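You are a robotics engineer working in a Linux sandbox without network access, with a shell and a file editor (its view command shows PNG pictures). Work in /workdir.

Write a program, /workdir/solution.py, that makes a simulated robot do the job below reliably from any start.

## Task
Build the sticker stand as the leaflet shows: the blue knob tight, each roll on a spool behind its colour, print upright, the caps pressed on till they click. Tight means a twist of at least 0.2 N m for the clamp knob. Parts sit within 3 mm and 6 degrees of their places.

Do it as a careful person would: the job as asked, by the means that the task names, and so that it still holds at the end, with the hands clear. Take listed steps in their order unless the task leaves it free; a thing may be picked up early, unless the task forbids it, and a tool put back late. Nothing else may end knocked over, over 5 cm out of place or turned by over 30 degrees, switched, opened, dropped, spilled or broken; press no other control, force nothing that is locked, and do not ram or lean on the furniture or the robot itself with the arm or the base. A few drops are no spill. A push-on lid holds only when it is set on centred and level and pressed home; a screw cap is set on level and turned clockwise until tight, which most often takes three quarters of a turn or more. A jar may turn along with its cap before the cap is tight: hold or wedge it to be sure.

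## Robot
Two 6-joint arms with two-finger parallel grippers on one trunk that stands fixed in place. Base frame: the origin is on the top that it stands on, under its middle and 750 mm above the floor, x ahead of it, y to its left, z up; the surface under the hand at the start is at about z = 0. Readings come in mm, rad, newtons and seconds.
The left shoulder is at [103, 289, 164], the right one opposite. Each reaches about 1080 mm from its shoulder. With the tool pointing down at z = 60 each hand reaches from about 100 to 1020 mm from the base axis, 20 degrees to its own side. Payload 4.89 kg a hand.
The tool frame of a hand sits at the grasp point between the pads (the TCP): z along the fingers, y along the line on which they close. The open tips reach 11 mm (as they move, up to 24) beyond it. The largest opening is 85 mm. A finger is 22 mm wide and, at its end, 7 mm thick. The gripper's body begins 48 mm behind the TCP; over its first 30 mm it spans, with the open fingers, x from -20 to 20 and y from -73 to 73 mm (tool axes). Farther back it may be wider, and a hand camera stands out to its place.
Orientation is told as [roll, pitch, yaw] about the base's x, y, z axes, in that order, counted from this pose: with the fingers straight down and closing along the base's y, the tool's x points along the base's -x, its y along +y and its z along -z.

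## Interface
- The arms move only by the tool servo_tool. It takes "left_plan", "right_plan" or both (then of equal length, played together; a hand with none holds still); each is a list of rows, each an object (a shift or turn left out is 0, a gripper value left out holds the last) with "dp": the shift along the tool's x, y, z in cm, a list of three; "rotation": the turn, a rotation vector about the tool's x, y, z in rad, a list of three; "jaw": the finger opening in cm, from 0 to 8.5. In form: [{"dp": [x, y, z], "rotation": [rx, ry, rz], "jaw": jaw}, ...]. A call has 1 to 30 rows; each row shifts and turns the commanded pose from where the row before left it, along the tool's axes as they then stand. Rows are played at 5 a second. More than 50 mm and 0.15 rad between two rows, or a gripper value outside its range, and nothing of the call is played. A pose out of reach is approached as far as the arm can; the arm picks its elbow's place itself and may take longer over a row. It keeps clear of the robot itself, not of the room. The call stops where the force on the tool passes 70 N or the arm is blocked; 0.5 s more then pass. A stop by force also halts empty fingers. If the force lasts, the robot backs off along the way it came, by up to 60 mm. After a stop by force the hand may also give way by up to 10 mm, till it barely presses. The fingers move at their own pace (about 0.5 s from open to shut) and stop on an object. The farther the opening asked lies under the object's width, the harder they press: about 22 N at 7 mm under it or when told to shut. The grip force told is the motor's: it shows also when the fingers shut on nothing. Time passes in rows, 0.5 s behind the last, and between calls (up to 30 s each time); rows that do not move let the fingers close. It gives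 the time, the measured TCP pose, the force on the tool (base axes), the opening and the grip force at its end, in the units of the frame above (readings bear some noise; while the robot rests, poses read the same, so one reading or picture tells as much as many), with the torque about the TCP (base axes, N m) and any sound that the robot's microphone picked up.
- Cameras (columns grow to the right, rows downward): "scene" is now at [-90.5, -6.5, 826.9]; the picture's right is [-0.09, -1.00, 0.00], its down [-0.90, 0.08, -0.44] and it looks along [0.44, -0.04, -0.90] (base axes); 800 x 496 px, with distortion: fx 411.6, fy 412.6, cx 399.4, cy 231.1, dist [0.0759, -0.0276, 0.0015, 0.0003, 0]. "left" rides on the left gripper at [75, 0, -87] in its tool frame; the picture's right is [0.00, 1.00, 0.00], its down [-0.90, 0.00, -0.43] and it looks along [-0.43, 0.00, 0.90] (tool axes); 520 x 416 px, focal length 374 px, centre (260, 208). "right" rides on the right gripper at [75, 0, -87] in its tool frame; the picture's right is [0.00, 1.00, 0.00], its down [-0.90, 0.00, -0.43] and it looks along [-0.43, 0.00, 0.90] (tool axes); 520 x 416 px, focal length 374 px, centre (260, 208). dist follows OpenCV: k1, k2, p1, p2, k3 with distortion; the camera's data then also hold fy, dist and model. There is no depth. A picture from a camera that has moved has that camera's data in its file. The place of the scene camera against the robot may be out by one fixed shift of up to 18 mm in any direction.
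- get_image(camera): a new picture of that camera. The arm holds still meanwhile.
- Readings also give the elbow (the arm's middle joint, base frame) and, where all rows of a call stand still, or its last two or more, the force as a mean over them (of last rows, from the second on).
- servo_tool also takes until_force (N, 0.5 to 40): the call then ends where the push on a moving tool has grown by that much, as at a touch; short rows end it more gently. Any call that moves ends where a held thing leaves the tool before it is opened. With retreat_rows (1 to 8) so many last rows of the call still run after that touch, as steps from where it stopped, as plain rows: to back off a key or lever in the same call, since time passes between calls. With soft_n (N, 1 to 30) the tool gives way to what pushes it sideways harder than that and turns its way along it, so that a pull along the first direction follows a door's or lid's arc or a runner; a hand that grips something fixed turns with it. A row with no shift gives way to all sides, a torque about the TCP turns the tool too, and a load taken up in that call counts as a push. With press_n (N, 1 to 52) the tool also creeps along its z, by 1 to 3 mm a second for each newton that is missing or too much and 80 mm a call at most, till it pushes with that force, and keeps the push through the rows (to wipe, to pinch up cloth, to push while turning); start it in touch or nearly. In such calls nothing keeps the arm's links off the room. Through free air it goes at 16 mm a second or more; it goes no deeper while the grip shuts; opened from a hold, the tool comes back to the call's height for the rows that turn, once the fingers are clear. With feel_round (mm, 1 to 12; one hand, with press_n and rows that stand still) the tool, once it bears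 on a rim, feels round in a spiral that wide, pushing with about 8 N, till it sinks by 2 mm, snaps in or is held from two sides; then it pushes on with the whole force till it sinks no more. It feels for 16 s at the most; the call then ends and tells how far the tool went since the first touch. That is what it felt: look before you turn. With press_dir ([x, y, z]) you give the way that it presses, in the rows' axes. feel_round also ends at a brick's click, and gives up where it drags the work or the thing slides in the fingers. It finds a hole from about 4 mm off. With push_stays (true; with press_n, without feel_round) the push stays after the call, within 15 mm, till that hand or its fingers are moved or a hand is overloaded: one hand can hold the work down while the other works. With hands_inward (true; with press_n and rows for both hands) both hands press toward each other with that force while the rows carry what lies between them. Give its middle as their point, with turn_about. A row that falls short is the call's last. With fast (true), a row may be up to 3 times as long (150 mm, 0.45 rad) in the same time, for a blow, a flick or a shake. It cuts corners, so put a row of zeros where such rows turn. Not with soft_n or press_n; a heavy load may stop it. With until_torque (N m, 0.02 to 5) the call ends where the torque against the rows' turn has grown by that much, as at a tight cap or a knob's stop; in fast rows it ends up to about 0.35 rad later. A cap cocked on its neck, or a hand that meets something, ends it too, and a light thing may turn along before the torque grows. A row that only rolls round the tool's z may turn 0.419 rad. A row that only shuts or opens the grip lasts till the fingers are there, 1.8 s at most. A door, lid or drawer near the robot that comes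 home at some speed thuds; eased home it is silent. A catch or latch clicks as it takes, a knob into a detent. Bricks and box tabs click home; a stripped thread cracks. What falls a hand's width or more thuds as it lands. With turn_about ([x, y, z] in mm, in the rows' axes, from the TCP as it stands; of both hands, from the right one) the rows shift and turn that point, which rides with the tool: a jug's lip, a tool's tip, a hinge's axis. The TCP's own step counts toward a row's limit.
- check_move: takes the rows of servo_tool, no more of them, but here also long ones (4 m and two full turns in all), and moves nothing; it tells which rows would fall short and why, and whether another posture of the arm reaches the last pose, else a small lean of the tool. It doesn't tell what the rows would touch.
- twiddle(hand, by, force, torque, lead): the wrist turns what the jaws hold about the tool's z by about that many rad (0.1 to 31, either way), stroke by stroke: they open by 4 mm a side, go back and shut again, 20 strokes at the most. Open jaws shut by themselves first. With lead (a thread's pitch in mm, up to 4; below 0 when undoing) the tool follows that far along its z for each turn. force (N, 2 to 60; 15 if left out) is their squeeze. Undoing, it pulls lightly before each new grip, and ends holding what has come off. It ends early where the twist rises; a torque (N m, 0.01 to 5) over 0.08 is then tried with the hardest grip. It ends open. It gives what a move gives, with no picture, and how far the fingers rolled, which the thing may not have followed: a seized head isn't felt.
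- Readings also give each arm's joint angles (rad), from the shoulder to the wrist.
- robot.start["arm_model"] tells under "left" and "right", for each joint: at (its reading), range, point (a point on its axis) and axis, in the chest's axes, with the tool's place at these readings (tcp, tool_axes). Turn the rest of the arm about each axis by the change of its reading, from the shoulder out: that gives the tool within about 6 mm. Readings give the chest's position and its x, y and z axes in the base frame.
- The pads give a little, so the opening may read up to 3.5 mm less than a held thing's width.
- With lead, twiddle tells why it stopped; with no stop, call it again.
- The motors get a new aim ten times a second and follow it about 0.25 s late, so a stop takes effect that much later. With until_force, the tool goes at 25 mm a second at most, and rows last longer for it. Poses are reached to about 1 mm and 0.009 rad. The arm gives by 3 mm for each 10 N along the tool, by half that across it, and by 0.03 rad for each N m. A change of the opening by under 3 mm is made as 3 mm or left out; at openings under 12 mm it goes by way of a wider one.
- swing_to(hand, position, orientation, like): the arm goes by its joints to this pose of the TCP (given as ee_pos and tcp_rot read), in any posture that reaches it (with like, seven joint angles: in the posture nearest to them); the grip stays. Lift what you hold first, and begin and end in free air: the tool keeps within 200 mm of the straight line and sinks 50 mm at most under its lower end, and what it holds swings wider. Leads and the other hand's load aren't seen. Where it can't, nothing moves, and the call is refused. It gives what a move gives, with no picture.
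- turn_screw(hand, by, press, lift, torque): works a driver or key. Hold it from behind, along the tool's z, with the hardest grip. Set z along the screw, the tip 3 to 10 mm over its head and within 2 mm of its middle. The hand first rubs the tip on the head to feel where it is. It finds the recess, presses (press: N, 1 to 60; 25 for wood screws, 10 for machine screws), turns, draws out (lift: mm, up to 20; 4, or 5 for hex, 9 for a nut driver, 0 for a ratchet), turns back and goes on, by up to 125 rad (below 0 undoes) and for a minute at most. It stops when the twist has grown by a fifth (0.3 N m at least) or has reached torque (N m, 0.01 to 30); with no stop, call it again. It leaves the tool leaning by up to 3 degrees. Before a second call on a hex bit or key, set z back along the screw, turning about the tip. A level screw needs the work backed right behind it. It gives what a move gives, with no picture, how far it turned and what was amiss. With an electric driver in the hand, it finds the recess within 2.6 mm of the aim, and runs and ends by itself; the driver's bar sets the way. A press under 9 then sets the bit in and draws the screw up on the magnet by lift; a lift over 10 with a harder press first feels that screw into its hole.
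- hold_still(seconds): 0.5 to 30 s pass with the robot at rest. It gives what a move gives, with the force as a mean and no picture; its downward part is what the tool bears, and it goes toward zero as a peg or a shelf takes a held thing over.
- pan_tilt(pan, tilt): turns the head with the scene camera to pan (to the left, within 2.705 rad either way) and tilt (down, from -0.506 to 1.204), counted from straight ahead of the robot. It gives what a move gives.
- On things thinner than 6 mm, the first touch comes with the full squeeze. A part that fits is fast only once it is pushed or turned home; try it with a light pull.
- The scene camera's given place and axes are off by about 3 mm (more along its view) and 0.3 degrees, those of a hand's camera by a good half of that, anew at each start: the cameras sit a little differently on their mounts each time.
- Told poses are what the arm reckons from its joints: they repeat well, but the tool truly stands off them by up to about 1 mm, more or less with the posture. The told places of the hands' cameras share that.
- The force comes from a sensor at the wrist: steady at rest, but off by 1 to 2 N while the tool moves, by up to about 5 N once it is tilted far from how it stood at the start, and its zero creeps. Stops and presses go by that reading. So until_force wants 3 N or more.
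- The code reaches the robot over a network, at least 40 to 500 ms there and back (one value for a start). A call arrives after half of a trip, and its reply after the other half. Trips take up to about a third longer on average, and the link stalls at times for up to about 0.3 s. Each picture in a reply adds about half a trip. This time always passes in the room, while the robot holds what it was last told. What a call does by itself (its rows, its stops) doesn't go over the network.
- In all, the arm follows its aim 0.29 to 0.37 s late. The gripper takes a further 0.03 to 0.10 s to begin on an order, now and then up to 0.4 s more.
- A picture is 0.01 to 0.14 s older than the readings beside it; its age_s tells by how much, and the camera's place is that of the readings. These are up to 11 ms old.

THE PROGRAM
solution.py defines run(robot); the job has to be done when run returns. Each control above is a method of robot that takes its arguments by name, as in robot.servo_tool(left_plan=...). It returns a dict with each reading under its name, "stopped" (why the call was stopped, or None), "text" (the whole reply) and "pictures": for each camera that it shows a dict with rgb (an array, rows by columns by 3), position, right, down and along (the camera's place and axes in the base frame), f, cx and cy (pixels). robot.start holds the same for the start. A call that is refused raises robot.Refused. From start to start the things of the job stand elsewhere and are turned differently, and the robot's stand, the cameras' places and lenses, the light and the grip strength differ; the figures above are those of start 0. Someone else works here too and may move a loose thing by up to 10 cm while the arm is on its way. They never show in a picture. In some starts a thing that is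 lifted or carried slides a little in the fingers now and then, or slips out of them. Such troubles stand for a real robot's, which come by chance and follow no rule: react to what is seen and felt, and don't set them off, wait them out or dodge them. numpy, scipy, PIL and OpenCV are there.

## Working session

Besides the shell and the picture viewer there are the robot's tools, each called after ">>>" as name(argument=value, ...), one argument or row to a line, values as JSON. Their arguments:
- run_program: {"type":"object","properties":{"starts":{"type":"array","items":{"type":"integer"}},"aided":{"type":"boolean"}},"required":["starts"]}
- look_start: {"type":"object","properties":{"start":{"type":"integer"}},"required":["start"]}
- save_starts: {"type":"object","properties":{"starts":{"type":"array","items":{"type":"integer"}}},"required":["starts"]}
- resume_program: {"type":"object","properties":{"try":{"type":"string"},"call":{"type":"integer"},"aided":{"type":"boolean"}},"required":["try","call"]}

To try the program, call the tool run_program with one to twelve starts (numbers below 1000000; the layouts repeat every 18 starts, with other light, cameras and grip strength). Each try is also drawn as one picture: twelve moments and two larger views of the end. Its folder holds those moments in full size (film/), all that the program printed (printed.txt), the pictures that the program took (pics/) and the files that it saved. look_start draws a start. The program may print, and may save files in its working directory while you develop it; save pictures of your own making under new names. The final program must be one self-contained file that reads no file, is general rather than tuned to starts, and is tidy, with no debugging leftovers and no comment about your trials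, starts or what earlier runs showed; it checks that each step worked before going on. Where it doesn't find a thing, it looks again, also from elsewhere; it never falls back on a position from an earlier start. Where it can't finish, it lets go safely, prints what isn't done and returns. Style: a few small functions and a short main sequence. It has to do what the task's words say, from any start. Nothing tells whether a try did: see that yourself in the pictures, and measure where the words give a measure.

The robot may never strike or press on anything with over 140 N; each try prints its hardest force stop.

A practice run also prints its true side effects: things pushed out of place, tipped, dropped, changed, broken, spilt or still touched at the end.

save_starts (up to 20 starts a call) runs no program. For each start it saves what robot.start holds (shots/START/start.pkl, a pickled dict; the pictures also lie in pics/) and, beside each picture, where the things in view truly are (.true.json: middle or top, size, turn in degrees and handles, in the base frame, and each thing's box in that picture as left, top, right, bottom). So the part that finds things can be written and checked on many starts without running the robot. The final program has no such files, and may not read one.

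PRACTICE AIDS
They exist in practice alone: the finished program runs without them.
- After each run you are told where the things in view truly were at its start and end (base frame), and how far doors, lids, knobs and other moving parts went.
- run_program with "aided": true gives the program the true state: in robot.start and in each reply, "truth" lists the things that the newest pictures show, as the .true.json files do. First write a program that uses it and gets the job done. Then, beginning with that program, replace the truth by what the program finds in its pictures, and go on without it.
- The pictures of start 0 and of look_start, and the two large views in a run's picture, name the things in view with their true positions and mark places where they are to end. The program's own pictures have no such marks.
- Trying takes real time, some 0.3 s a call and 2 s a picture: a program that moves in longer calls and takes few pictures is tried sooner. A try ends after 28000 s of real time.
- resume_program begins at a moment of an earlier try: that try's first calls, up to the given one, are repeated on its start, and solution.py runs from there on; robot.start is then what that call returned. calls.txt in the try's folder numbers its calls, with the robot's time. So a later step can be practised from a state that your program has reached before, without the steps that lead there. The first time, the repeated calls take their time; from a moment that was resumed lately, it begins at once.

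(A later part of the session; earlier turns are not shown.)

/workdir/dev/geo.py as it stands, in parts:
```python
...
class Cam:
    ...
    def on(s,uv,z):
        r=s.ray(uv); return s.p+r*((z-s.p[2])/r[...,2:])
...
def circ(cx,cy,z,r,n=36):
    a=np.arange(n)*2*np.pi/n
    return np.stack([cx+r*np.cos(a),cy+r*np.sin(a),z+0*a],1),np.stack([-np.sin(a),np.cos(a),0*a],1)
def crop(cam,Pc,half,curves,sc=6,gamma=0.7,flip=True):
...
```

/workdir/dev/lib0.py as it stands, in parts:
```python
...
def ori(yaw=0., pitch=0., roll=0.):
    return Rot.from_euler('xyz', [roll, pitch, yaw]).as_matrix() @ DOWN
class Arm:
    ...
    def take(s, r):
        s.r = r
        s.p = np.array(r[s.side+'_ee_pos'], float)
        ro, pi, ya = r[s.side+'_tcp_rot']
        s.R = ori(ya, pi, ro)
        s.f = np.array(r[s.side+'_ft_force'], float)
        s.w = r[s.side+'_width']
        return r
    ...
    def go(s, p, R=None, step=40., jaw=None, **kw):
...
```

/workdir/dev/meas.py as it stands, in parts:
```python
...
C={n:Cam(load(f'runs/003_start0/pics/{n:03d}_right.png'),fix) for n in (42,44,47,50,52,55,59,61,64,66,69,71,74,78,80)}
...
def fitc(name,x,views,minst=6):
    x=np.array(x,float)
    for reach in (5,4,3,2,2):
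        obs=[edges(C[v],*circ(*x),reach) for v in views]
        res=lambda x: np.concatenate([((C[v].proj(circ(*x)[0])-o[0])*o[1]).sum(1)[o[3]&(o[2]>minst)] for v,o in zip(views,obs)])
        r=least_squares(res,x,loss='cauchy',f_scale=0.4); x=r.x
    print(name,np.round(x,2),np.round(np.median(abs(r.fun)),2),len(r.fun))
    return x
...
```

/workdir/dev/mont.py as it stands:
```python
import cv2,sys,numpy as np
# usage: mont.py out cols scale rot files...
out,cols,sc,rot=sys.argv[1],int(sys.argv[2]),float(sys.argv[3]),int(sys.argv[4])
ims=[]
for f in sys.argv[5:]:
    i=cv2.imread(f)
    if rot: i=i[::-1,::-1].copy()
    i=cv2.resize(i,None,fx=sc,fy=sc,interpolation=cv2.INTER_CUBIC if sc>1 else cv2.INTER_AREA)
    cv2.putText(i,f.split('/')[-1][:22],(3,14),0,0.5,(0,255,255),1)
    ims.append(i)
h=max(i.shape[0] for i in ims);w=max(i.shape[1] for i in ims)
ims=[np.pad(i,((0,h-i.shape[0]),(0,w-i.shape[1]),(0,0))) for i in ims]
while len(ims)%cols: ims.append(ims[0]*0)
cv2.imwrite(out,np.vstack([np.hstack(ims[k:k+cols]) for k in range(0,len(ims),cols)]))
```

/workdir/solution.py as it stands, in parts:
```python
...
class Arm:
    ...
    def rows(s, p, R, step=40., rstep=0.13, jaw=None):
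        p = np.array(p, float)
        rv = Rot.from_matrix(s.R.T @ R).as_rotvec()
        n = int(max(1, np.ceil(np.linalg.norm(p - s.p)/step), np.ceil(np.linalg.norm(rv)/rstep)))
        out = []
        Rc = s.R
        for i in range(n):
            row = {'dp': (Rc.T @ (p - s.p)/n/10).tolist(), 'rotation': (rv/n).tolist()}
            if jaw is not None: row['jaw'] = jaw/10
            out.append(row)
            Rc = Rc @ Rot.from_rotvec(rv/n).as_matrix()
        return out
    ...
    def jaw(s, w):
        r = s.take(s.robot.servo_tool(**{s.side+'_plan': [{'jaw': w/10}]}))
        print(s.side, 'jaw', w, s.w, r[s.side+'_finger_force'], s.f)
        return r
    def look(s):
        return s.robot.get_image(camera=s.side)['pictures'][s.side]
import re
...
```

View /workdir/pics/a.png

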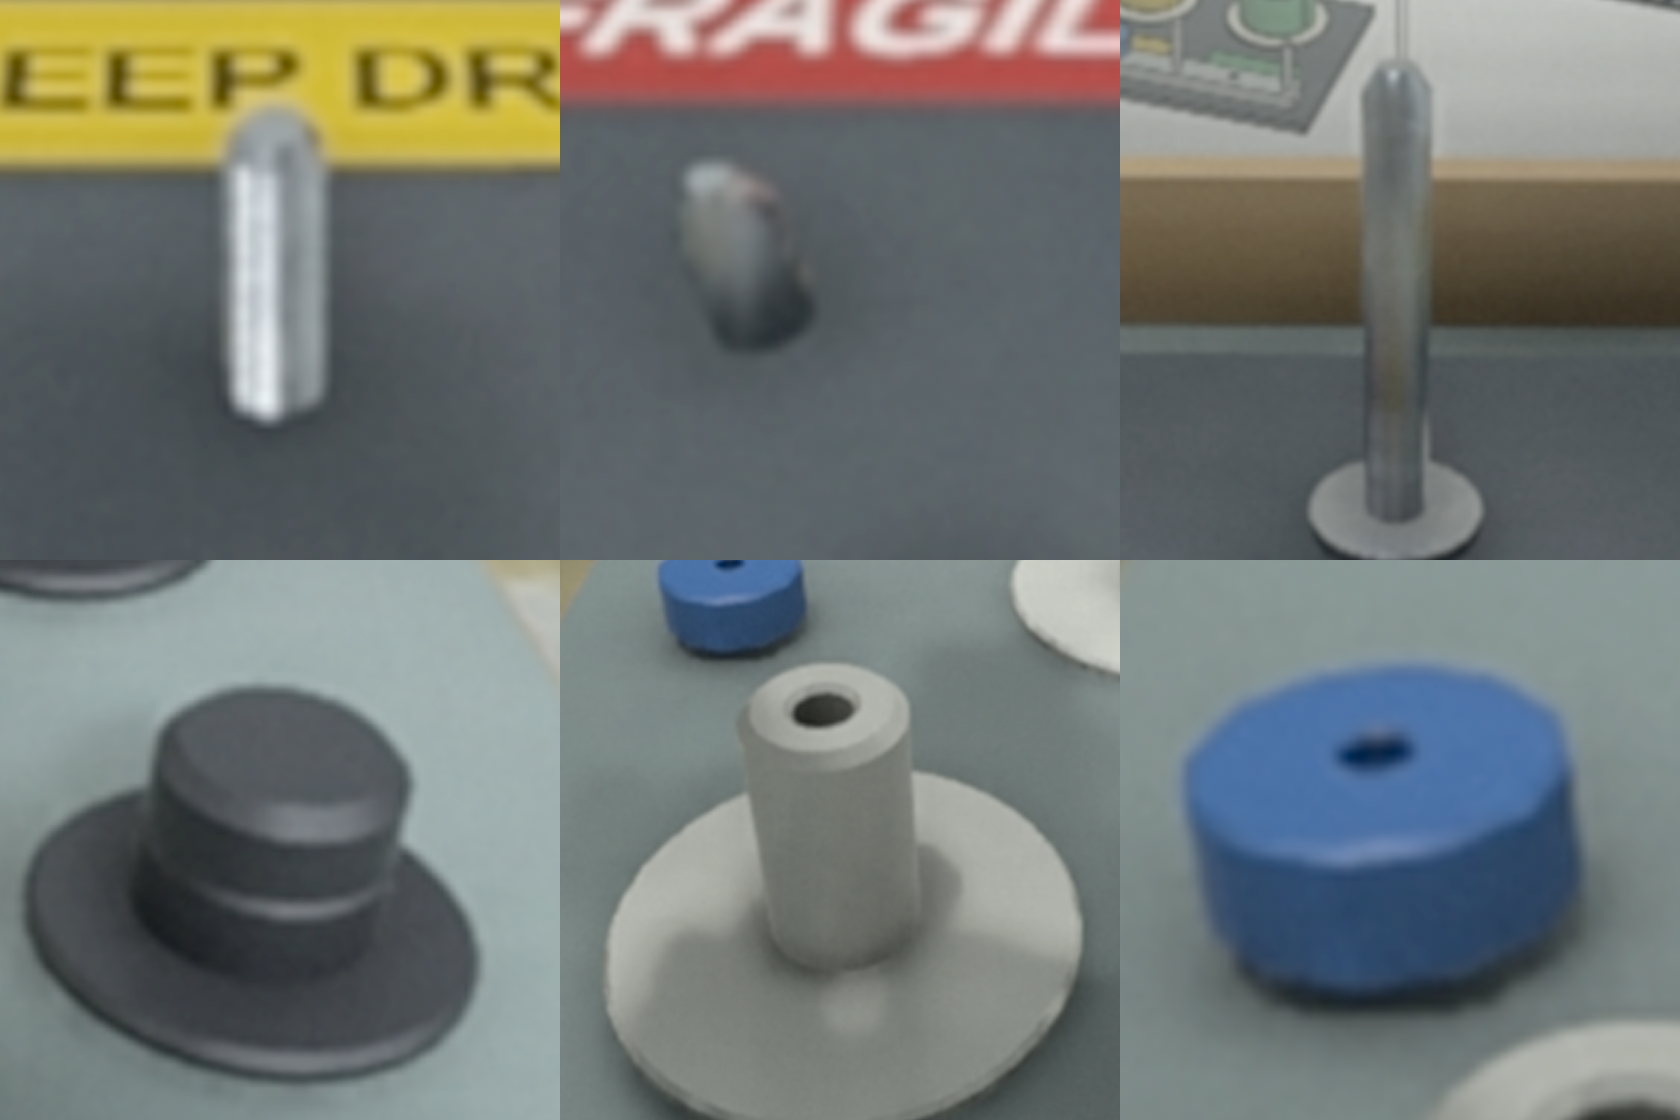

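```bash
cd /workdir; cat > dev/meas2.py <<'E'
from meas import *
for y in (-133,-40,53): fitc('washer',[355.5,y,23.5,11],[42,44,47,50,55,59,61,22,27])
for v in (42,69): print(C[v].on(np.array([[519-28/.95,415-382/.95],[519-459/.95,415-382/.95]]) if v==42 else np.array([[519-(1051-988)/.95,415-(1022-790)/.95],[519-(1414-988)/.95,415-(1024-790)/.95],[519-(1130-988)/.95,415-(1022-790)/.95]]),20.5))
for y in (-120,-40,40): fitc('barhole',[188.4,y,20.5,3.4],[42,47,50,59,64,66,69,71,24,52,55])
print('stud top',C[27].on([519-(1558-1248)/1.2,415-431/1.2],42), C[44].on([519-(738-494)/.95,415-365/.95],42))
def cyl(x,y,prof): return [circ(x,y,z,r,28)[0] for r,z in prof]
ox,oy,oz=.4,-.3,.5
stud=cyl(266+ox,-40+oy,[(3,20+oz),(3,41+oz),(2,43+oz)])
pin=cyl(266+ox,40+oy,[(3,20+oz),(3,30+oz),(1.5,33+oz)])
sp=cyl(355+ox,-40+oy,[(11,23+oz),(4,23+oz),(4,79+oz),(2.5,83+oz)])
cap=cyl(200+ox,-275+oy,[(20,8+oz),(20,10+oz),(11,10+oz),(11,19+oz),(11,27.5+oz),(9.5,29+oz)])
spool=cyl(235+ox,205+oy,[(38,11),(12,11),(12,52.5),(10,55),(4.3,54)])
knob=cyl(200+ox,295+oy,[(10,8),(16,12),(16,26),(3,26)])
ims=[crop(C[59],[266,-40,30],35,stud,8),crop(C[59],[266,40,25],35,pin,8),crop(C[61],[360,-40,55],70,sp,4),crop(C[74],[200,-275,20],47,cap,6),crop(C[78],[235,205,30],94,spool,3),crop(C[78],[200,295,18],35,knob,8),
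 crop(C[66],[266,-40,30],35,stud,8),crop(C[64],[266,40,25],35,pin,8),crop(C[47],[355,-40,55],70,sp,4)]
ims=[cv2.resize(i,(520,520)) for i in ims]
cv2.imwrite('pics/a.png',np.vstack([np.hstack(ims[:3]),np.hstack(ims[3:6]),np.hstack(ims[6:])]))
E
python3 dev/meas2.py
```

```text
washer [ 356.68 -131.48   24.68   10.93] 1.04 84
washer [355.5  -40.36  23.6   11.16] 0.13 293
washer [355.5   59.69  23.6   11.14] 0.17 209
[[ 188.1548384    54.60269056   20.5       ]
 [ 188.49735427 -135.40433903   20.5       ]]
[[ 188.06098704   54.62027685   20.5       ]
 [ 188.0333701  -135.22236842   20.5       ]
 [ 188.2959738    13.25443154   20.5       ]]
barhole [ 185.06 -121.17   20.49    7.99] 0.53 62
barhole [188.49 -40.33  20.55   3.4 ] 0.19 350
barhole [187.99  38.73  23.95   5.12] 0.48 49
stud top [265.36930849 -40.49661973  42.        ] [265.42507601 -40.70428311  42.        ]
```

View /workdir/pics/a.png

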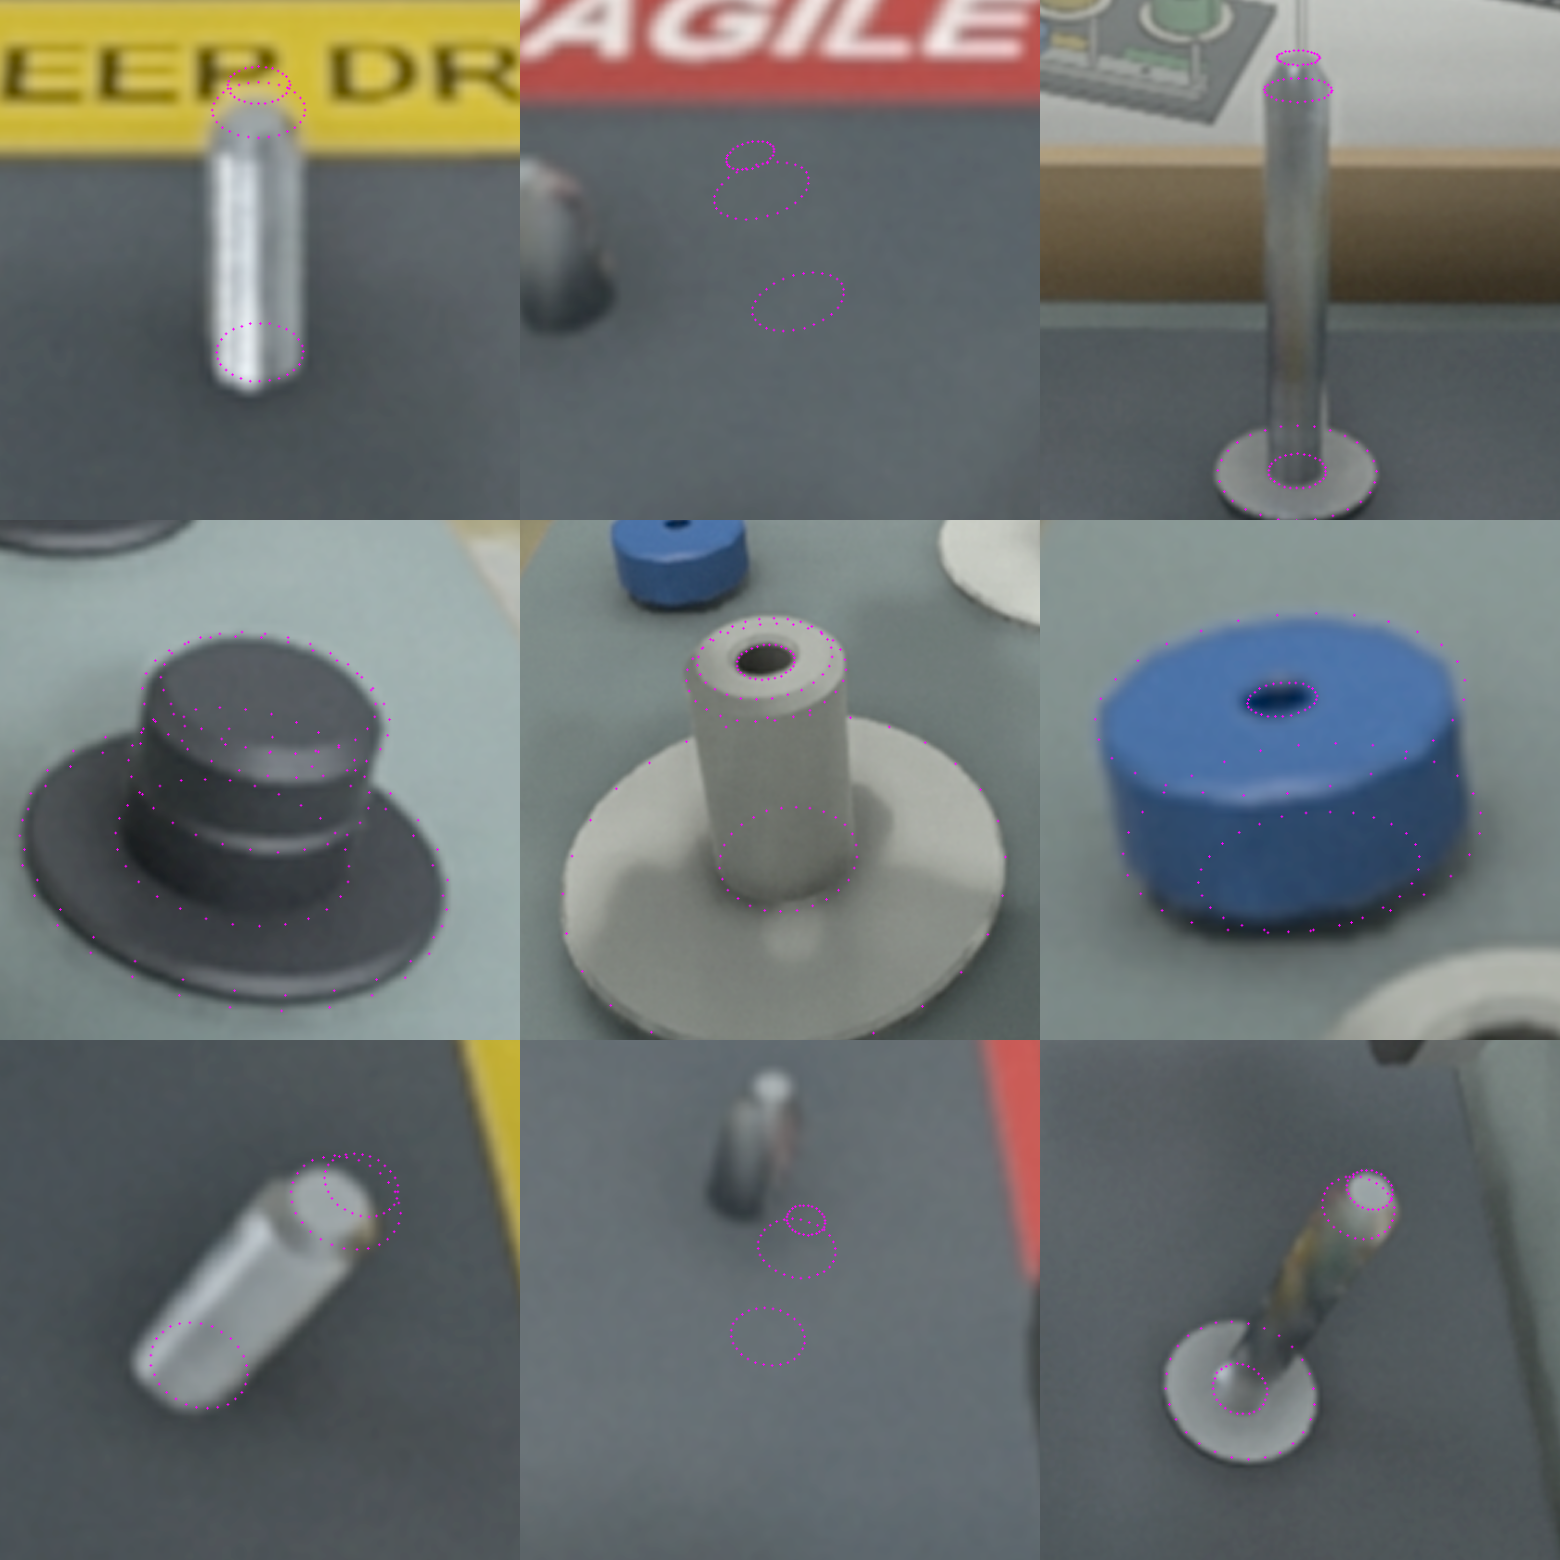

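```bash
cd /workdir; cat dev/lib0.py > solution.py; cat >> solution.py <<'E'
def run(robot):
    L, R = Arm(robot,'left'), Arm(robot,'right')
    rng=np.random.default_rng(0)
    cp,cR=R.p.copy(),R.R.copy()
    def mv(pts):
        nonlocal cp,cR
        rows=[]
        for p,Q in pts:
            R.p,R.R=cp,cR
            rows+=R.rows(p,Q) if p is not None else [{}]
            if p is not None: cp,cR=np.array(p,float),Q
        R.take(robot.servo_tool(right_plan=rows))
        return np.round(R.p-cp,2),np.round(Rot.from_matrix(R.R@cR.T).as_rotvec()*1000,1)
    mv([([300,-100,250],ori())])
    for mode in range(4):
        print('mode',mode)
        for i in range(5):
            p=np.array([300,-100,180.])+rng.uniform(-50,50,3); Q=ori(rng.uniform(-.5,.5))
            up=np.array([0,0,1.])
            if mode==0: e=mv([(p,Q)])
            if mode==1: e=mv([(p+4*up,Q),(p,Q)])
            if mode==2: e=mv([(p+4*up,Q),(p,Q),(None,None),(None,None)])
            if mode==3: e=mv([(p+30*up,Q),(p+10*up,Q),(p+2.4*up,Q),(p,Q)])
            print(*e)
    for w in (85,56,32,22,0):
        R.go([130,-130,50],ori(),jaw=w); R.go([130,-130,32],ori())
        r=R.go([130,-130,0],ori(),until_force=4); print(r['text'][:100])
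        R.take(robot.hold_still(seconds=0.5)); print(w,R.p,R.f)
        R.go([130,-130,50],ori())
E
```

```text
(no output)
```

>>> run_program(
  starts=[0],
  aided=true,
)

```text
start 0: the program ran to its end; ended at 73 s after 46 calls; force stops 0; side effects: none; picture: runs/006_start0/film.png
truly, at the start (base frame, mm): roll spool middle [360.0, 200.0, 32.0], turned -90.0 degrees; red sticker roll middle [365.0, -370.0, 28.0], turned -90.0 degrees; roll spool middle [235.0, 205.0, 32.0], turned -90.0 degrees; yellow sticker roll middle [285.0, -275.0, 28.0], turned -90.0 degrees; roll spool middle [300.0, 310.0, 32.0], turned -90.0 degrees; green sticker roll middle [380.0, -275.0, 28.0], turned -90.0 degrees; guide bar middle [188.0, -40.0, 34.0], turned -90.0 degrees; spindle cap middle [200.0, -275.0, 19.0], turned -90.0 degrees; spindle cap middle [205.0, -350.0, 19.0], turned -90.0 degrees; spindle cap middle [280.0, -365.0, 19.0], turned -90.0 degrees; clamp knob middle [200.0, 295.0, 17.0], turned -90.0 degrees; leaflet middle [545.0, -40.0, 133.0], turned -90.0 degrees; sticker stand base middle [320.0, -40.0, 45.0], turned -90.0 degrees; sticker kit board middle [295.0, -40.0, 19.0], turned -90.0 degrees
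truly, at the end (base frame, mm): roll spool middle [360.0, 200.0, 32.0], turned -90.0 degrees; red sticker roll middle [365.0, -370.0, 28.0], turned -90.0 degrees; roll spool middle [235.0, 205.0, 32.0], turned -90.0 degrees; yellow sticker roll middle [285.0, -275.0, 28.0], turned -90.0 degrees; roll spool middle [300.0, 310.0, 32.0], turned -90.0 degrees; green sticker roll middle [380.0, -275.0, 28.0], turned -90.0 degrees; guide bar middle [188.0, -40.0, 34.0], turned -90.0 degrees; spindle cap middle [280.0, -365.0, 19.0], turned -90.0 degrees; clamp knob middle [200.0, 295.0, 17.0], turned -90.0 degrees; sticker kit board middle [295.0, -40.0, 19.0], turned -90.0 degrees; sticker stand base middle [320.0, -40.0, 45.0], turned -90.0 degrees; leaflet middle [545.0, -40.0, 133.0], turned -90.0 degrees
 line, as far along as the tool got t 52.1
clock: 52.1
left_ee_pos: [539.0, 434.3, 277.4]
left_tcp_rot: [-0.002, 0.0, -0.002]
left_ft_force: [0
56 [ 129.8 -129.3   19.8] [-0.2  0.   0.5]
right go [ 130 -130   50] -> [ 130.3 -131.1   49.4] [0.002, -0.004, 0.0] f [ 0.1  0.1 -0.5] w 56.0 None t 54.4
right go [ 130 -130   50] -> [ 129.7 -128.8   50.5] [0.0, -0.004, 0.0] f [ 0.  -0.3 -0.3] w 32.0 None t 55.4
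right go [ 130 -130   32] -> [ 129.8 -130.8   32.4] [0.002, 0.005, 0.0] f [0.1 0.2 0.5] w 32.0 None t 56.5
right go [ 130 -130    0] -> [ 129.9 -130.2   23.4] [0.0, 0.005, 0.0] f [0.6 0.1 1.4] w 32.0 stopped in row 1 (right hand): the force on the tool changed by as much as was asked; the commanded pose now lies on the row's line, as far along as the tool got t 58.0
clock: 58.0
left_ee_pos: [539.1, 434.3, 277.4]
left_tcp_rot: [-0.002, 0.0, -0.002]
left_ft_force: [0
32 [ 129.9 -130.3   23.4] [0.6 0.2 0.9]
right go [ 130 -130   50] -> [ 130.6 -129.6   49.6] [-0.008, -0.004, 0.0] f [-0.2 -0.4 -0.7] w 32.0 None t 60.3
right go [ 130 -130   50] -> [ 129.6 -129.5   50.6] [0.0, 0.005, 0.0] f [ 0.1 -0.5 -0.1] w 22.1 None t 61.4
right go [ 130 -130   32] -> [ 129.7 -130.6   31.5] [-0.002, -0.004, 0.0] f [0.3 0.  0.1] w 22.1 None t 62.4
right go [ 130 -130    0] -> [ 129.7 -130.6   24. ] [0.0, -0.002, 0.0] f [-0.5 -0.4  0.7] w 22.1 stopped in row 1 (right hand): the force on the tool changed by as much as was asked; the commanded pose now lies on the row's line, as far along as the tool got t 63.9
clock: 63.9
left_ee_pos: [539.0, 434.3, 277.4]
left_tcp_rot: [-0.002, 0.0, -0.002]
left_ft_force: [0
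22 [ 129.7 -130.6   24. ] [-0.3 -0.3  0. ]
right go [ 130 -130   50] -> [ 130.7 -129.9   49.7] [0.002, 0.005, 0.0] f [-0.1 -0.4 -0.2] w 22.4 None t 66.1
right go [ 130 -130   50] -> [ 129.6 -130.    50.4] [0.0, -0.004, 0.0] f [-0.2 -0.5 -0.5] w 0.0 None t 67.9
right go [ 130 -130   32] -> [ 129.7 -129.5   31.5] [-0.002, -0.002, 0.0] f [-0.1  0.   0.4] w 0.0 None t 68.9
right go [ 130 -130    0] -> [ 129.9 -129.7   23.9] [0.0, 0.005, 0.0] f [0.5 0.  1. ] w 0.0 stopped in row 1 (right hand): the force on the tool changed by as much as was asked; the commanded pose now lies on the row's line, as far along as the tool got t 70.4
clock: 70.4
left_ee_pos: [539.1, 434.3, 277.4]
left_tcp_rot: [-0.002, 0.0, -0.002]
left_ft_force: [0
0 [ 129.8 -129.8   23.9] [ 0.1 -0.1  0.4]
right go [ 130 -130   50] -> [ 130.1 -130.2   50.2] [-0.002, -0.003, 0.0] f [ 0.   0.  -0.6] w 0.0 None t 72.7
```

```bash
cd /workdir; head -34 runs/006*/printed.txt
```

```text
mode 0
[-0.6   0.02 -0.9 ] [-2.7 -0.8  1.5]
[-0.33  0.12 -0.46] [ 2.4 -1.5  4.5]
[-0.36  0.09 -0.89] [ 0.7 -4.9  1.3]
[-0.14  0.14 -0.67] [ 2.8 -1.  -2.7]
[-0.32 -0.25 -1.17] [-7.   0.5  2.3]
mode 1
[-0.23  0.07 -0.66] [ 2.3 -1.7 -0.2]
[ 0.26  0.03 -0.72] [ 0.9  2.7 -2.8]
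[-0.35  0.05 -1.04] [-5.3 -2.4 -0.9]
[ 0.09 -0.65 -0.64] [0.4 2.  1.8]
[ 0.12 -0.55 -1.2 ] [ 0.3  2.  -2.8]
mode 2
[-0.25  0.11 -0.63] [ 2.3  1.6 -1.9]
[ 0.14 -0.03 -1.12] [ 4.   0.5 -1.2]
[-0.3  -0.16 -1.11] [-4.6 -1.9  2.6]
[ 0.15  0.04 -1.31] [-1.2  2.6  3.7]
[-0.13  0.07 -1.26] [ 1.8 -0.9  1. ]
mode 3
[ 0.04 -0.15 -1.48] [ 1.8  2.2 -3.3]
[ 0.13 -0.1  -1.15] [ 0.8 -4.   2.9]
[-0.21 -0.35 -1.21] [-1.8 -0.8  0.8]
[ 0.06 -0.26 -1.09] [-2.1 -1.8  3.8]
[ 0.08 -0.51 -1.19] [-2.1 -1.9 -4. ]
right go [ 130 -130   50] -> [ 130.  -130.5   49.9] [-0.002, 0.003, 0.0] f [ 0.3 -0.2  0. ] w 85.1 None t 42.1
right go [ 130 -130   32] -> [ 130.1 -130.3   32.6] [0.005, -0.003, 0.0] f [-0.1 -0.5  0.4] w 85.1 None t 43.2
right go [ 130 -130    0] -> [ 130.4 -129.3   10.9] [0.0, 0.005, 0.0] f [0.7 0.3 1.1] w 85.1 stopped in row 1 (right hand): the force on the tool changed by as much as was asked; the commanded pose now lies on the row's line, as far along as the tool got t 45.2
clock: 45.2
left_ee_pos: [539.1, 434.3, 277.4]
left_tcp_rot: [-0.002, 0.0, -0.002]
left_ft_force: [0
85 [ 130.3 -129.3   10.9] [-0.1 -0.3  0.4]
right go [ 130 -130   50] -> [ 129.  -130.9   49.8] [-0.002, -0.004, 0.0] f [ 0.  -0.1 -0.4] w 85.1 None t 47.7
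right go [ 130 -130   50] -> [ 130.5 -129.9   49.9] [-0.002, -0.004, 0.0] f [ 0.3 -0.4 -0.2] w 56.0 None t 49.4
```

```bash
cd /workdir; cat > dev/lib1.py <<'E'
import numpy as np, cv2, pickle
from scipy.spatial.transform import Rotation as Rot
DOWN = np.diag([-1., 1., -1.])
def ori(yaw=0., pitch=0., roll=0.):
    return Rot.from_euler('xyz', [roll, pitch, yaw]).as_matrix() @ DOWN
class Arm:
    def __init__(s, robot, side):
        s.robot, s.side = robot, side
        s.cp=None
        s.take(robot.start,1)
    def take(s, r, a=0.0):
        s.r = r
        s.p = np.array(r[s.side+'_ee_pos'], float)
        ro, pi, ya = r[s.side+'_tcp_rot']
        s.R = ori(ya, pi, ro)
        s.f = np.array(r[s.side+'_ft_force'], float)
        s.w = r[s.side+'_width']
        if a==1 or r['stopped']: s.cp,s.cR=s.p.copy(),s.R.copy()
        else:
            s.cp=s.cp+a*(s.p-s.cp); s.cR=s.cR@Rot.from_rotvec(a*Rot.from_matrix(s.cR.T@s.R).as_rotvec()).as_matrix()
        return r
    def rows(s, p, R, step=40., rstep=0.14, jaw=None):
        p = np.array(p, float)
        rv = Rot.from_matrix(s.cR.T @ R).as_rotvec()
        n = int(max(1, np.ceil(np.linalg.norm(p - s.cp)/step), np.ceil(np.linalg.norm(rv)/rstep)))
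        out = []
        Rc = s.cR
        for i in range(n):
            row = {'dp': (Rc.T @ (p - s.cp)/n/10).tolist(), 'rotation': (rv/n).tolist()}
            if jaw is not None: row['jaw'] = jaw/10
            out.append(row)
            Rc = Rc @ Rot.from_rotvec(rv/n).as_matrix()
        s.cp,s.cR=p,R
        return out
    def show(s,what):
        r=s.r
        extra=r['text'].split('clock:')[0].strip().replace('\n',' | ')[:400]
        snd=[l for l in r['text'].split('\n') if 'sound' in l or 'click' in l or 'thud' in l]
        print(f"[{r['clock']}]",s.side[0], what, '->', s.p, r[s.side+'_tcp_rot'], 'f', s.f,'m',r[s.side+'_moment'], 'w', s.w, r[s.side+'_finger_force'], extra,snd)
    def go(s, p, R=None, step=40., jaw=None, **kw):
        R = s.cR if R is None else R
        rows = s.rows(p, R, step, jaw=jaw)
        while rows:
            r = s.robot.servo_tool(**{s.side+'_plan': rows[:30]}, **kw)
            rows = rows[30:]
            s.take(r,0 if rows else (1 if kw else 0.35))
            if r['stopped']: break
        s.show('go %s %s'%(np.round(p,1),kw or ''))
        return r
    def jaw(s, w):
        r = s.take(s.robot.servo_tool(**{s.side+'_plan': [{'jaw': w/10}]}))
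        s.show('jaw %s'%w)
        return r
    def look(s):
        r=s.robot.get_image(camera=s.side)
        s.truth=r.get('truth')
        return r['pictures'][s.side]
    def tell(s,name):
        t=s.truth
        t=t['things'] if isinstance(t,dict) else t
        print('   TRUE',[(a['centre'],a['yaw'],a['tilt'],a['foot_top_z']) for a in t if name in a['name']])
E
cat dev/lib1.py > solution.py; cat >> solution.py <<'E'
def run(robot):
    L, R = Arm(robot,'left'), Arm(robot,'right')
    print(str(robot.start['truth'])[:300])
    H=np.pi/2; o=np.array([.4,-.3,.5])
    L.go([450,250,400],ori()); L.go([450,100,600],ori())
    R.go([300,-40,250],ori()); R.go([188,-40,100]+o,ori(H),jaw=45); R.look()
    R.go([188,-40,34]+o); R.jaw(0); R.look()
    R.go([188,-40,75]+o,step=20); R.go([265,-40,75]+o,step=20); R.look(); R.tell('bar')
    R.go([265,-40,44]+o,step=3,until_force=5); R.look(); R.tell('bar')
    R.jaw(45); R.go([265,-40,120]+o); R.look(); R.tell('bar')
    # knob
    R.go([230,200,130],ori(H)); R.go([200,295,90]+o,ori(0.8),jaw=55); R.look()
    R.go([200,295,35]+o); R.jaw(0); R.look()
    R.go([200,295,110]+o,step=20); R.go([265,-40,110]+o,ori(0),step=30); R.go([265,-40,74]+o); R.look(); R.tell('knob')
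    R.go([265,-40,55]+o,step=2,until_force=4); R.look(); R.tell('knob')
    for i in range(3):
        r=R.take(robot.twiddle(hand='right',by=30,force=20,torque=0.35,lead=1.0),1); R.show('twiddle'); print([ (k,v) for k,v in r.items() if k not in robot.start and k!='truth'])
        R.look(); R.tell('knob'); R.tell('base')
E
```

```text
(no output)
```

>>> run_program(
  starts=[0],
  aided=true,
)

```text
start 0: the program ran to its end; ended at 217 s after 34 calls; force stops 0; side effects: none; picture: runs/007_start0/film.png
truly, at the start (base frame, mm): roll spool middle [360.0, 200.0, 32.0], turned -90.0 degrees; red sticker roll middle [365.0, -370.0, 28.0], turned -90.0 degrees; roll spool middle [235.0, 205.0, 32.0], turned -90.0 degrees; yellow sticker roll middle [285.0, -275.0, 28.0], turned -90.0 degrees; roll spool middle [300.0, 310.0, 32.0], turned -90.0 degrees; green sticker roll middle [380.0, -275.0, 28.0], turned -90.0 degrees; guide bar middle [188.0, -40.0, 34.0], turned -90.0 degrees; spindle cap middle [200.0, -275.0, 19.0], turned -90.0 degrees; spindle cap middle [205.0, -350.0, 19.0], turned -90.0 degrees; spindle cap middle [280.0, -365.0, 19.0], turned -90.0 degrees; clamp knob middle [200.0, 295.0, 17.0], turned -90.0 degrees; leaflet middle [545.0, -40.0, 133.0], turned -90.0 degrees; sticker stand base middle [320.0, -40.0, 45.0], turned -90.0 degrees; sticker kit board middle [295.0, -40.0, 19.0], turned -90.0 degrees
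truly, at the end (base frame, mm): roll spool middle [360.0, 200.0, 32.0], turned -90.0 degrees; red sticker roll middle [365.0, -370.0, 28.0], turned -90.0 degrees; roll spool middle [235.0, 205.0, 32.0], turned -90.0 degrees; yellow sticker roll middle [285.0, -275.0, 28.0], turned -90.0 degrees; roll spool middle [300.0, 310.0, 32.0], turned -90.0 degrees; green sticker roll middle [380.0, -275.0, 28.0], turned -90.0 degrees; guide bar middle [265.0, -41.0, 46.0], turned -90.0 degrees; spindle cap middle [200.0, -275.0, 19.0], turned -90.0 degrees; spindle cap middle [205.0, -350.0, 19.0], turned -90.0 degrees; spindle cap middle [280.0, -365.0, 19.0], turned -90.0 degrees; clamp knob middle [264.0, -41.0, 41.0], turned 85.0 degrees; sticker kit board middle [295.0, -40.0, 19.0], turned -90.0 degrees; sticker stand base middle [319.0, -40.0, 45.0], turned -90.0 degrees; leaflet middle [545.0, -40.0, 133.0], turned -90.0 degrees
  -0.1  0.4] m [0.03, 0.01, 0.0] w 44.8 0.0  []
[23.2] r go [265.4 -40.3 120.5]  -> [264.6 -39.8 120.9] [0.0, 0.0, 1.569] f [-0.2  0.1 -0.4] m [-0.01, -0.03, 0.0] w 44.8 0.0  []
   TRUE [([266.0, -41.0, 46.0], -90.0, 0, [20.0, 72.0])]
[25.7] r go [230 200 130]  -> [229.6 200.4 129.7] [0.002, 0.005, 1.569] f [-0.2 -0.3 -0.1] m [0.05, -0.02, 0.01] w 44.8 0.1  []
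[27.8] r go [200.4 294.7  90.5]  -> [199.4 294.9  90.2] [0.0, -0.002, 0.803] f [-0.1 -0.2  0.2] m [0.03, -0.02, 0.02] w 54.7 0.0  []
[29.4] r go [200.4 294.7  35.5]  -> [200.4 294.8  36.1] [0.002, -0.004, 0.805] f [ 0.  -0.2  0.1] m [0.02, 0.0, 0.02] w 54.7 0.1  []
[30.6] r jaw 0 -> [200.4 294.7  36.1] [0.002, -0.004, 0.805] f [ 0.1 -0.5  0.6] m [0.03, 0.0, 0.01] w 30.7 21.8  []
[32.6] r go [200.4 294.7 110.5]  -> [200.7 294.7 110.5] [0.002, -0.004, 0.805] f [ 0.1 -0.3 -0.6] m [0.06, 0.02, -0.02] w 30.7 21.8  []
[35.9] r go [265.4 -40.3 110.5]  -> [264.8 -40.2 110.3] [0.0, 0.005, -0.002] f [-0.2  0.4 -0.1] m [-0.06, -0.02, 0.0] w 30.7 21.6  []
[36.9] r go [265.4 -40.3  74.5]  -> [264.6 -40.6  74.5] [0.002, 0.002, -0.002] f [ 0.2 -0.5 -0.2] m [0.07, 0.02, 0.02] w 30.7 21.9  []
   TRUE [([264.0, -41.0, 56.0], -135.0, 0, [46.0, 65.0])]
[39.2] r go [265.4 -40.3  55.5] {'until_force': 4} -> [265.  -40.2  67.9] [0.004, 0.0, -0.002] f [-2.6 -2.4 -0.2] m [0.0, 0.05, 0.02] w 30.7 21.7  []
   TRUE [([266.0, -39.0, 50.0], -134.0, 0, [41.0, 59.0])]
[104.4] r twiddle -> [264.3 -40.4  65.5] [0.012, -0.009, -1.916] f [ 0.1 -0.5  0.1] m [0.08, 0.01, 0.0] w 47.4 0.0  []
[('left_mean force', [0.69, 0.07, 0.16]), ('right_mean force', [-0.12, -0.4, 0.0]), ('fingers rolled', 17.628), ('strokes', 7)]
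   TRUE [([265.0, -40.0, 44.0], -65.0, 0, [35.0, 53.0])]
   TRUE [([320.0, -40.0, 45.0], -90.0, 0, [8.0, 83.0])]
[169.9] r twiddle -> [264.7 -40.2  62.9] [0.004, -0.011, -1.918] f [ 0.2 -0.5 -0.4] m [0.07, 0.03, 0.01] w 47.4 0.0  []
[('left_mean force', [0.51, 0.5, 0.3]), ('right_mean force', [0.22, -0.66, -0.65]), ('fingers rolled', 15.708), ('strokes', 6)]
   TRUE [([265.0, -40.0, 42.0], 115.0, 0, [33.0, 51.0])]
   TRUE [([320.0, -40.0, 45.0], -90.0, 0, [8.0, 83.0])]
[216.9] r twiddle -> [264.1 -40.4  61.4] [-0.012, 0.013, 0.683] f [-0.3 -0.4 -0.1] m [0.06, -0.04, -0.01] w 46.4 0.1  []
[('left_mean force', [0.65, 0.53, 0.38]), ('right_mean force', [-0.09, -0.28, -0.02]), ('fingers rolled', 6.615), ('strokes', 5)]
   TRUE [([264.0, -41.0, 41.0], 85.0, 0, [32.0, 50.0])]
   TRUE [([319.0, -40.0, 45.0], -90.0, 0, [8.0, 83.0])]
```

```bash
cd /workdir; cat runs/007*/printed.txt | cut -c1-600;  P=runs/007_start0/pics; python3 dev/mont.py pics/a.png 4 0.95 1 $(ls $P/*right.png | tail -n +2)
```

```text
[{'name': 'roll spool', 'centre': [360.0, 200.0, 32.0], 'size': [76.0, 72.0, 47.0], 'yaw': -90.0, 'tilt': 0, 'foot_top_z': [8.0, 55.0]}, {'name': 'red sticker roll', 'centre': [365.0, -370.0, 28.0], 'size': [56.0, 55.0, 40.0], 'yaw': -90.0, 'tilt': 0, 'foot_top_z': [8.0, 48.0]}, {'name': 'roll spool
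[2.0] l go [450 250 400]  -> [449.6 249.6 400.4] [0.002, -0.002, -0.001] f [ 0.6  0.3 -1. ] m [-0.06, 0.08, -0.02] w 85.1 0.0  []
[4.3] l go [450 100 600]  -> [449.8  99.4 600.1] [0.0, -0.002, -0.001] f [0.6 0.1 0. ] m [-0.01, 0.1, -0.01] w 85.1 0.0  []
[6.5] r go [300 -40 250]  -> [299.7 -40.4 249.1] [0.0, -0.004, 0.0] f [0.3 0.1 0. ] m [0.0, 0.04, 0.0] w 85.1 0.0  []
[9.8] r go [188.4 -40.3 100.5]  -> [187.9 -40.4 100.6] [0.0, 0.001, 1.571] f [ 0.5 -0.4  0.3] m [0.07, 0.08, 0.0] w 45.1 0.0  []
[11.3] r go [188.4 -40.3  34.5]  -> [188.4 -40.   35. ] [0.002, 0.003, 1.569] f [-0.2 -0.2  0.5] m [0.02, -0.02, 0.01] w 45.1 0.0  []
[13.3] r jaw 0 -> [188.2 -40.1  34.9] [0.002, 0.001, 1.569] f [-0.2 -0.2  1.1] m [-0.07, 0.05, 0.0] w 22.1 22.2  []
[15.0] r go [188.4 -40.3  75.5]  -> [188.  -40.5  75.5] [0.002, 0.001, 1.569] f [ 0.  -0.2 -3. ] m [0.03, -0.01, 0.01] w 22.1 21.8  []
[16.7] r go [265.4 -40.3  75.5]  -> [265.8 -40.8  75.6] [0.002, 0.001, 1.569] f [-0.3 -0.2 -2.9] m [0.02, -0.05, 0.0] w 22.1 21.8  []
   TRUE [([266.0, -41.0, 75.0], -90.0, 0, [49.0, 101.0])]
[20.3] r go [265.4 -40.3  44.5] {'until_force': 5} -> [265.7 -40.9  46.8] [0.002, 0.001, 1.569] f [ 0.1  0.  -2. ] m [0.01, 0.03, 0.0] w 22.1 21.4  []
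   TRUE [([266.0, -41.0, 46.0], -90.0, 0, [20.0, 72.0])]
[21.9] r jaw 45 -> [265.7 -40.8  47. ] [0.002, 0.001, 1.569] f [ 0.  -0.1  0.4] m [0.03, 0.01, 0.0] w 44.8 0.0  []
[23.2] r go [265.4 -40.3 120.5]  -> [264.6 -39.8 120.9] [0.0, 0.0, 1.569] f [-0.2  0.1 -0.4] m [-0.01, -0.03, 0.0] w 44.8 0.0  []
   TRUE [([266.0, -41.0, 46.0], -90.0, 0, [20.0, 72.0])]
[25.7] r go [230 200 130]  -> [229.6 200.4 129.7] [0.002, 0.005, 1.569] f [-0.2 -0.3 -0.1] m [0.05, -0.02, 0.01] w 44.8 0.1  []
[27.8] r go [200.4 294.7  90.5]  -> [199.4 294.9  90.2] [0.0, -0.002, 0.803] f [-0.1 -0.2  0.2] m [0.03, -0.02, 0.02] w 54.7 0.0  []
[29.4] r go [200.4 294.7  35.5]  -> [200.4 294.8  36.1] [0.002, -0.004, 0.805] f [ 0.  -0.2  0.1] m [0.02, 0.0, 0.02] w 54.7 0.1  []
[30.6] r jaw 0 -> [200.4 294.7  36.1] [0.002, -0.004, 0.805] f [ 0.1 -0.5  0.6] m [0.03, 0.0, 0.01] w 30.7 21.8  []
[32.6] r go [200.4 294.7 110.5]  -> [200.7 294.7 110.5] [0.002, -0.004, 0.805] f [ 0.1 -0.3 -0.6] m [0.06, 0.02, -0.02] w 30.7 21.8  []
[35.9] r go [265.4 -40.3 110.5]  -> [264.8 -40.2 110.3] [0.0, 0.005, -0.002] f [-0.2  0.4 -0.1] m [-0.06, -0.02, 0.0] w 30.7 21.6  []
[36.9] r go [265.4 -40.3  74.5]  -> [264.6 -40.6  74.5] [0.002, 0.002, -0.002] f [ 0.2 -0.5 -0.2] m [0.07, 0.02, 0.02] w 30.7 21.9  []
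   TRUE [([264.0, -41.0, 56.0], -135.0, 0, [46.0, 65.0])]
[39.2] r go [265.4 -40.3  55.5] {'until_force': 4} -> [265.  -40.2  67.9] [0.004, 0.0, -0.002] f [-2.6 -2.4 -0.2] m [0.0, 0.05, 0.02] w 30.7 21.7  []
   TRUE [([266.0, -39.0, 50.0], -134.0, 0, [41.0, 59.0])]
[104.4] r twiddle -> [264.3 -40.4  65.5] [0.012, -0.009, -1.916] f [ 0.1 -0.5  0.1] m [0.08, 0.01, 0.0] w 47.4 0.0  []
[('left_mean force', [0.69, 0.07, 0.16]), ('right_mean force', [-0.12, -0.4, 0.0]), ('fingers rolled', 17.628), ('strokes', 7)]
   TRUE [([265.0, -40.0, 44.0], -65.0, 0, [35.0, 53.0])]
   TRUE [([320.0, -40.0, 45.0], -90.0, 0, [8.0, 83.0])]
[169.9] r twiddle -> [264.7 -40.2  62.9] [0.004, -0.011, -1.918] f [ 0.2 -0.5 -0.4] m [0.07, 0.03, 0.01] w 47.4 0.0  []
[('left_mean force', [0.51, 0.5, 0.3]), ('right_mean force', [0.22, -0.66, -0.65]), ('fingers rolled', 15.708), ('strokes', 6)]
   TRUE [([265.0, -40.0, 42.0], 115.0, 0, [33.0, 51.0])]
   TRUE [([320.0, -40.0, 45.0], -90.0, 0, [8.0, 83.0])]
[216.9] r twiddle -> [264.1 -40.4  61.4] [-0.012, 0.013, 0.683] f [-0.3 -0.4 -0.1] m [0.06, -0.04, -0.01] w 46.4 0.1  []
[('left_mean force', [0.65, 0.53, 0.38]), ('right_mean force', [-0.09, -0.28, -0.02]), ('fingers rolled', 6.615), ('strokes', 5)]
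   TRUE [([264.0, -41.0, 41.0], 85.0, 0, [32.0, 50.0])]
   TRUE [([319.0, -40.0, 45.0], -90.0, 0, [8.0, 83.0])]
```

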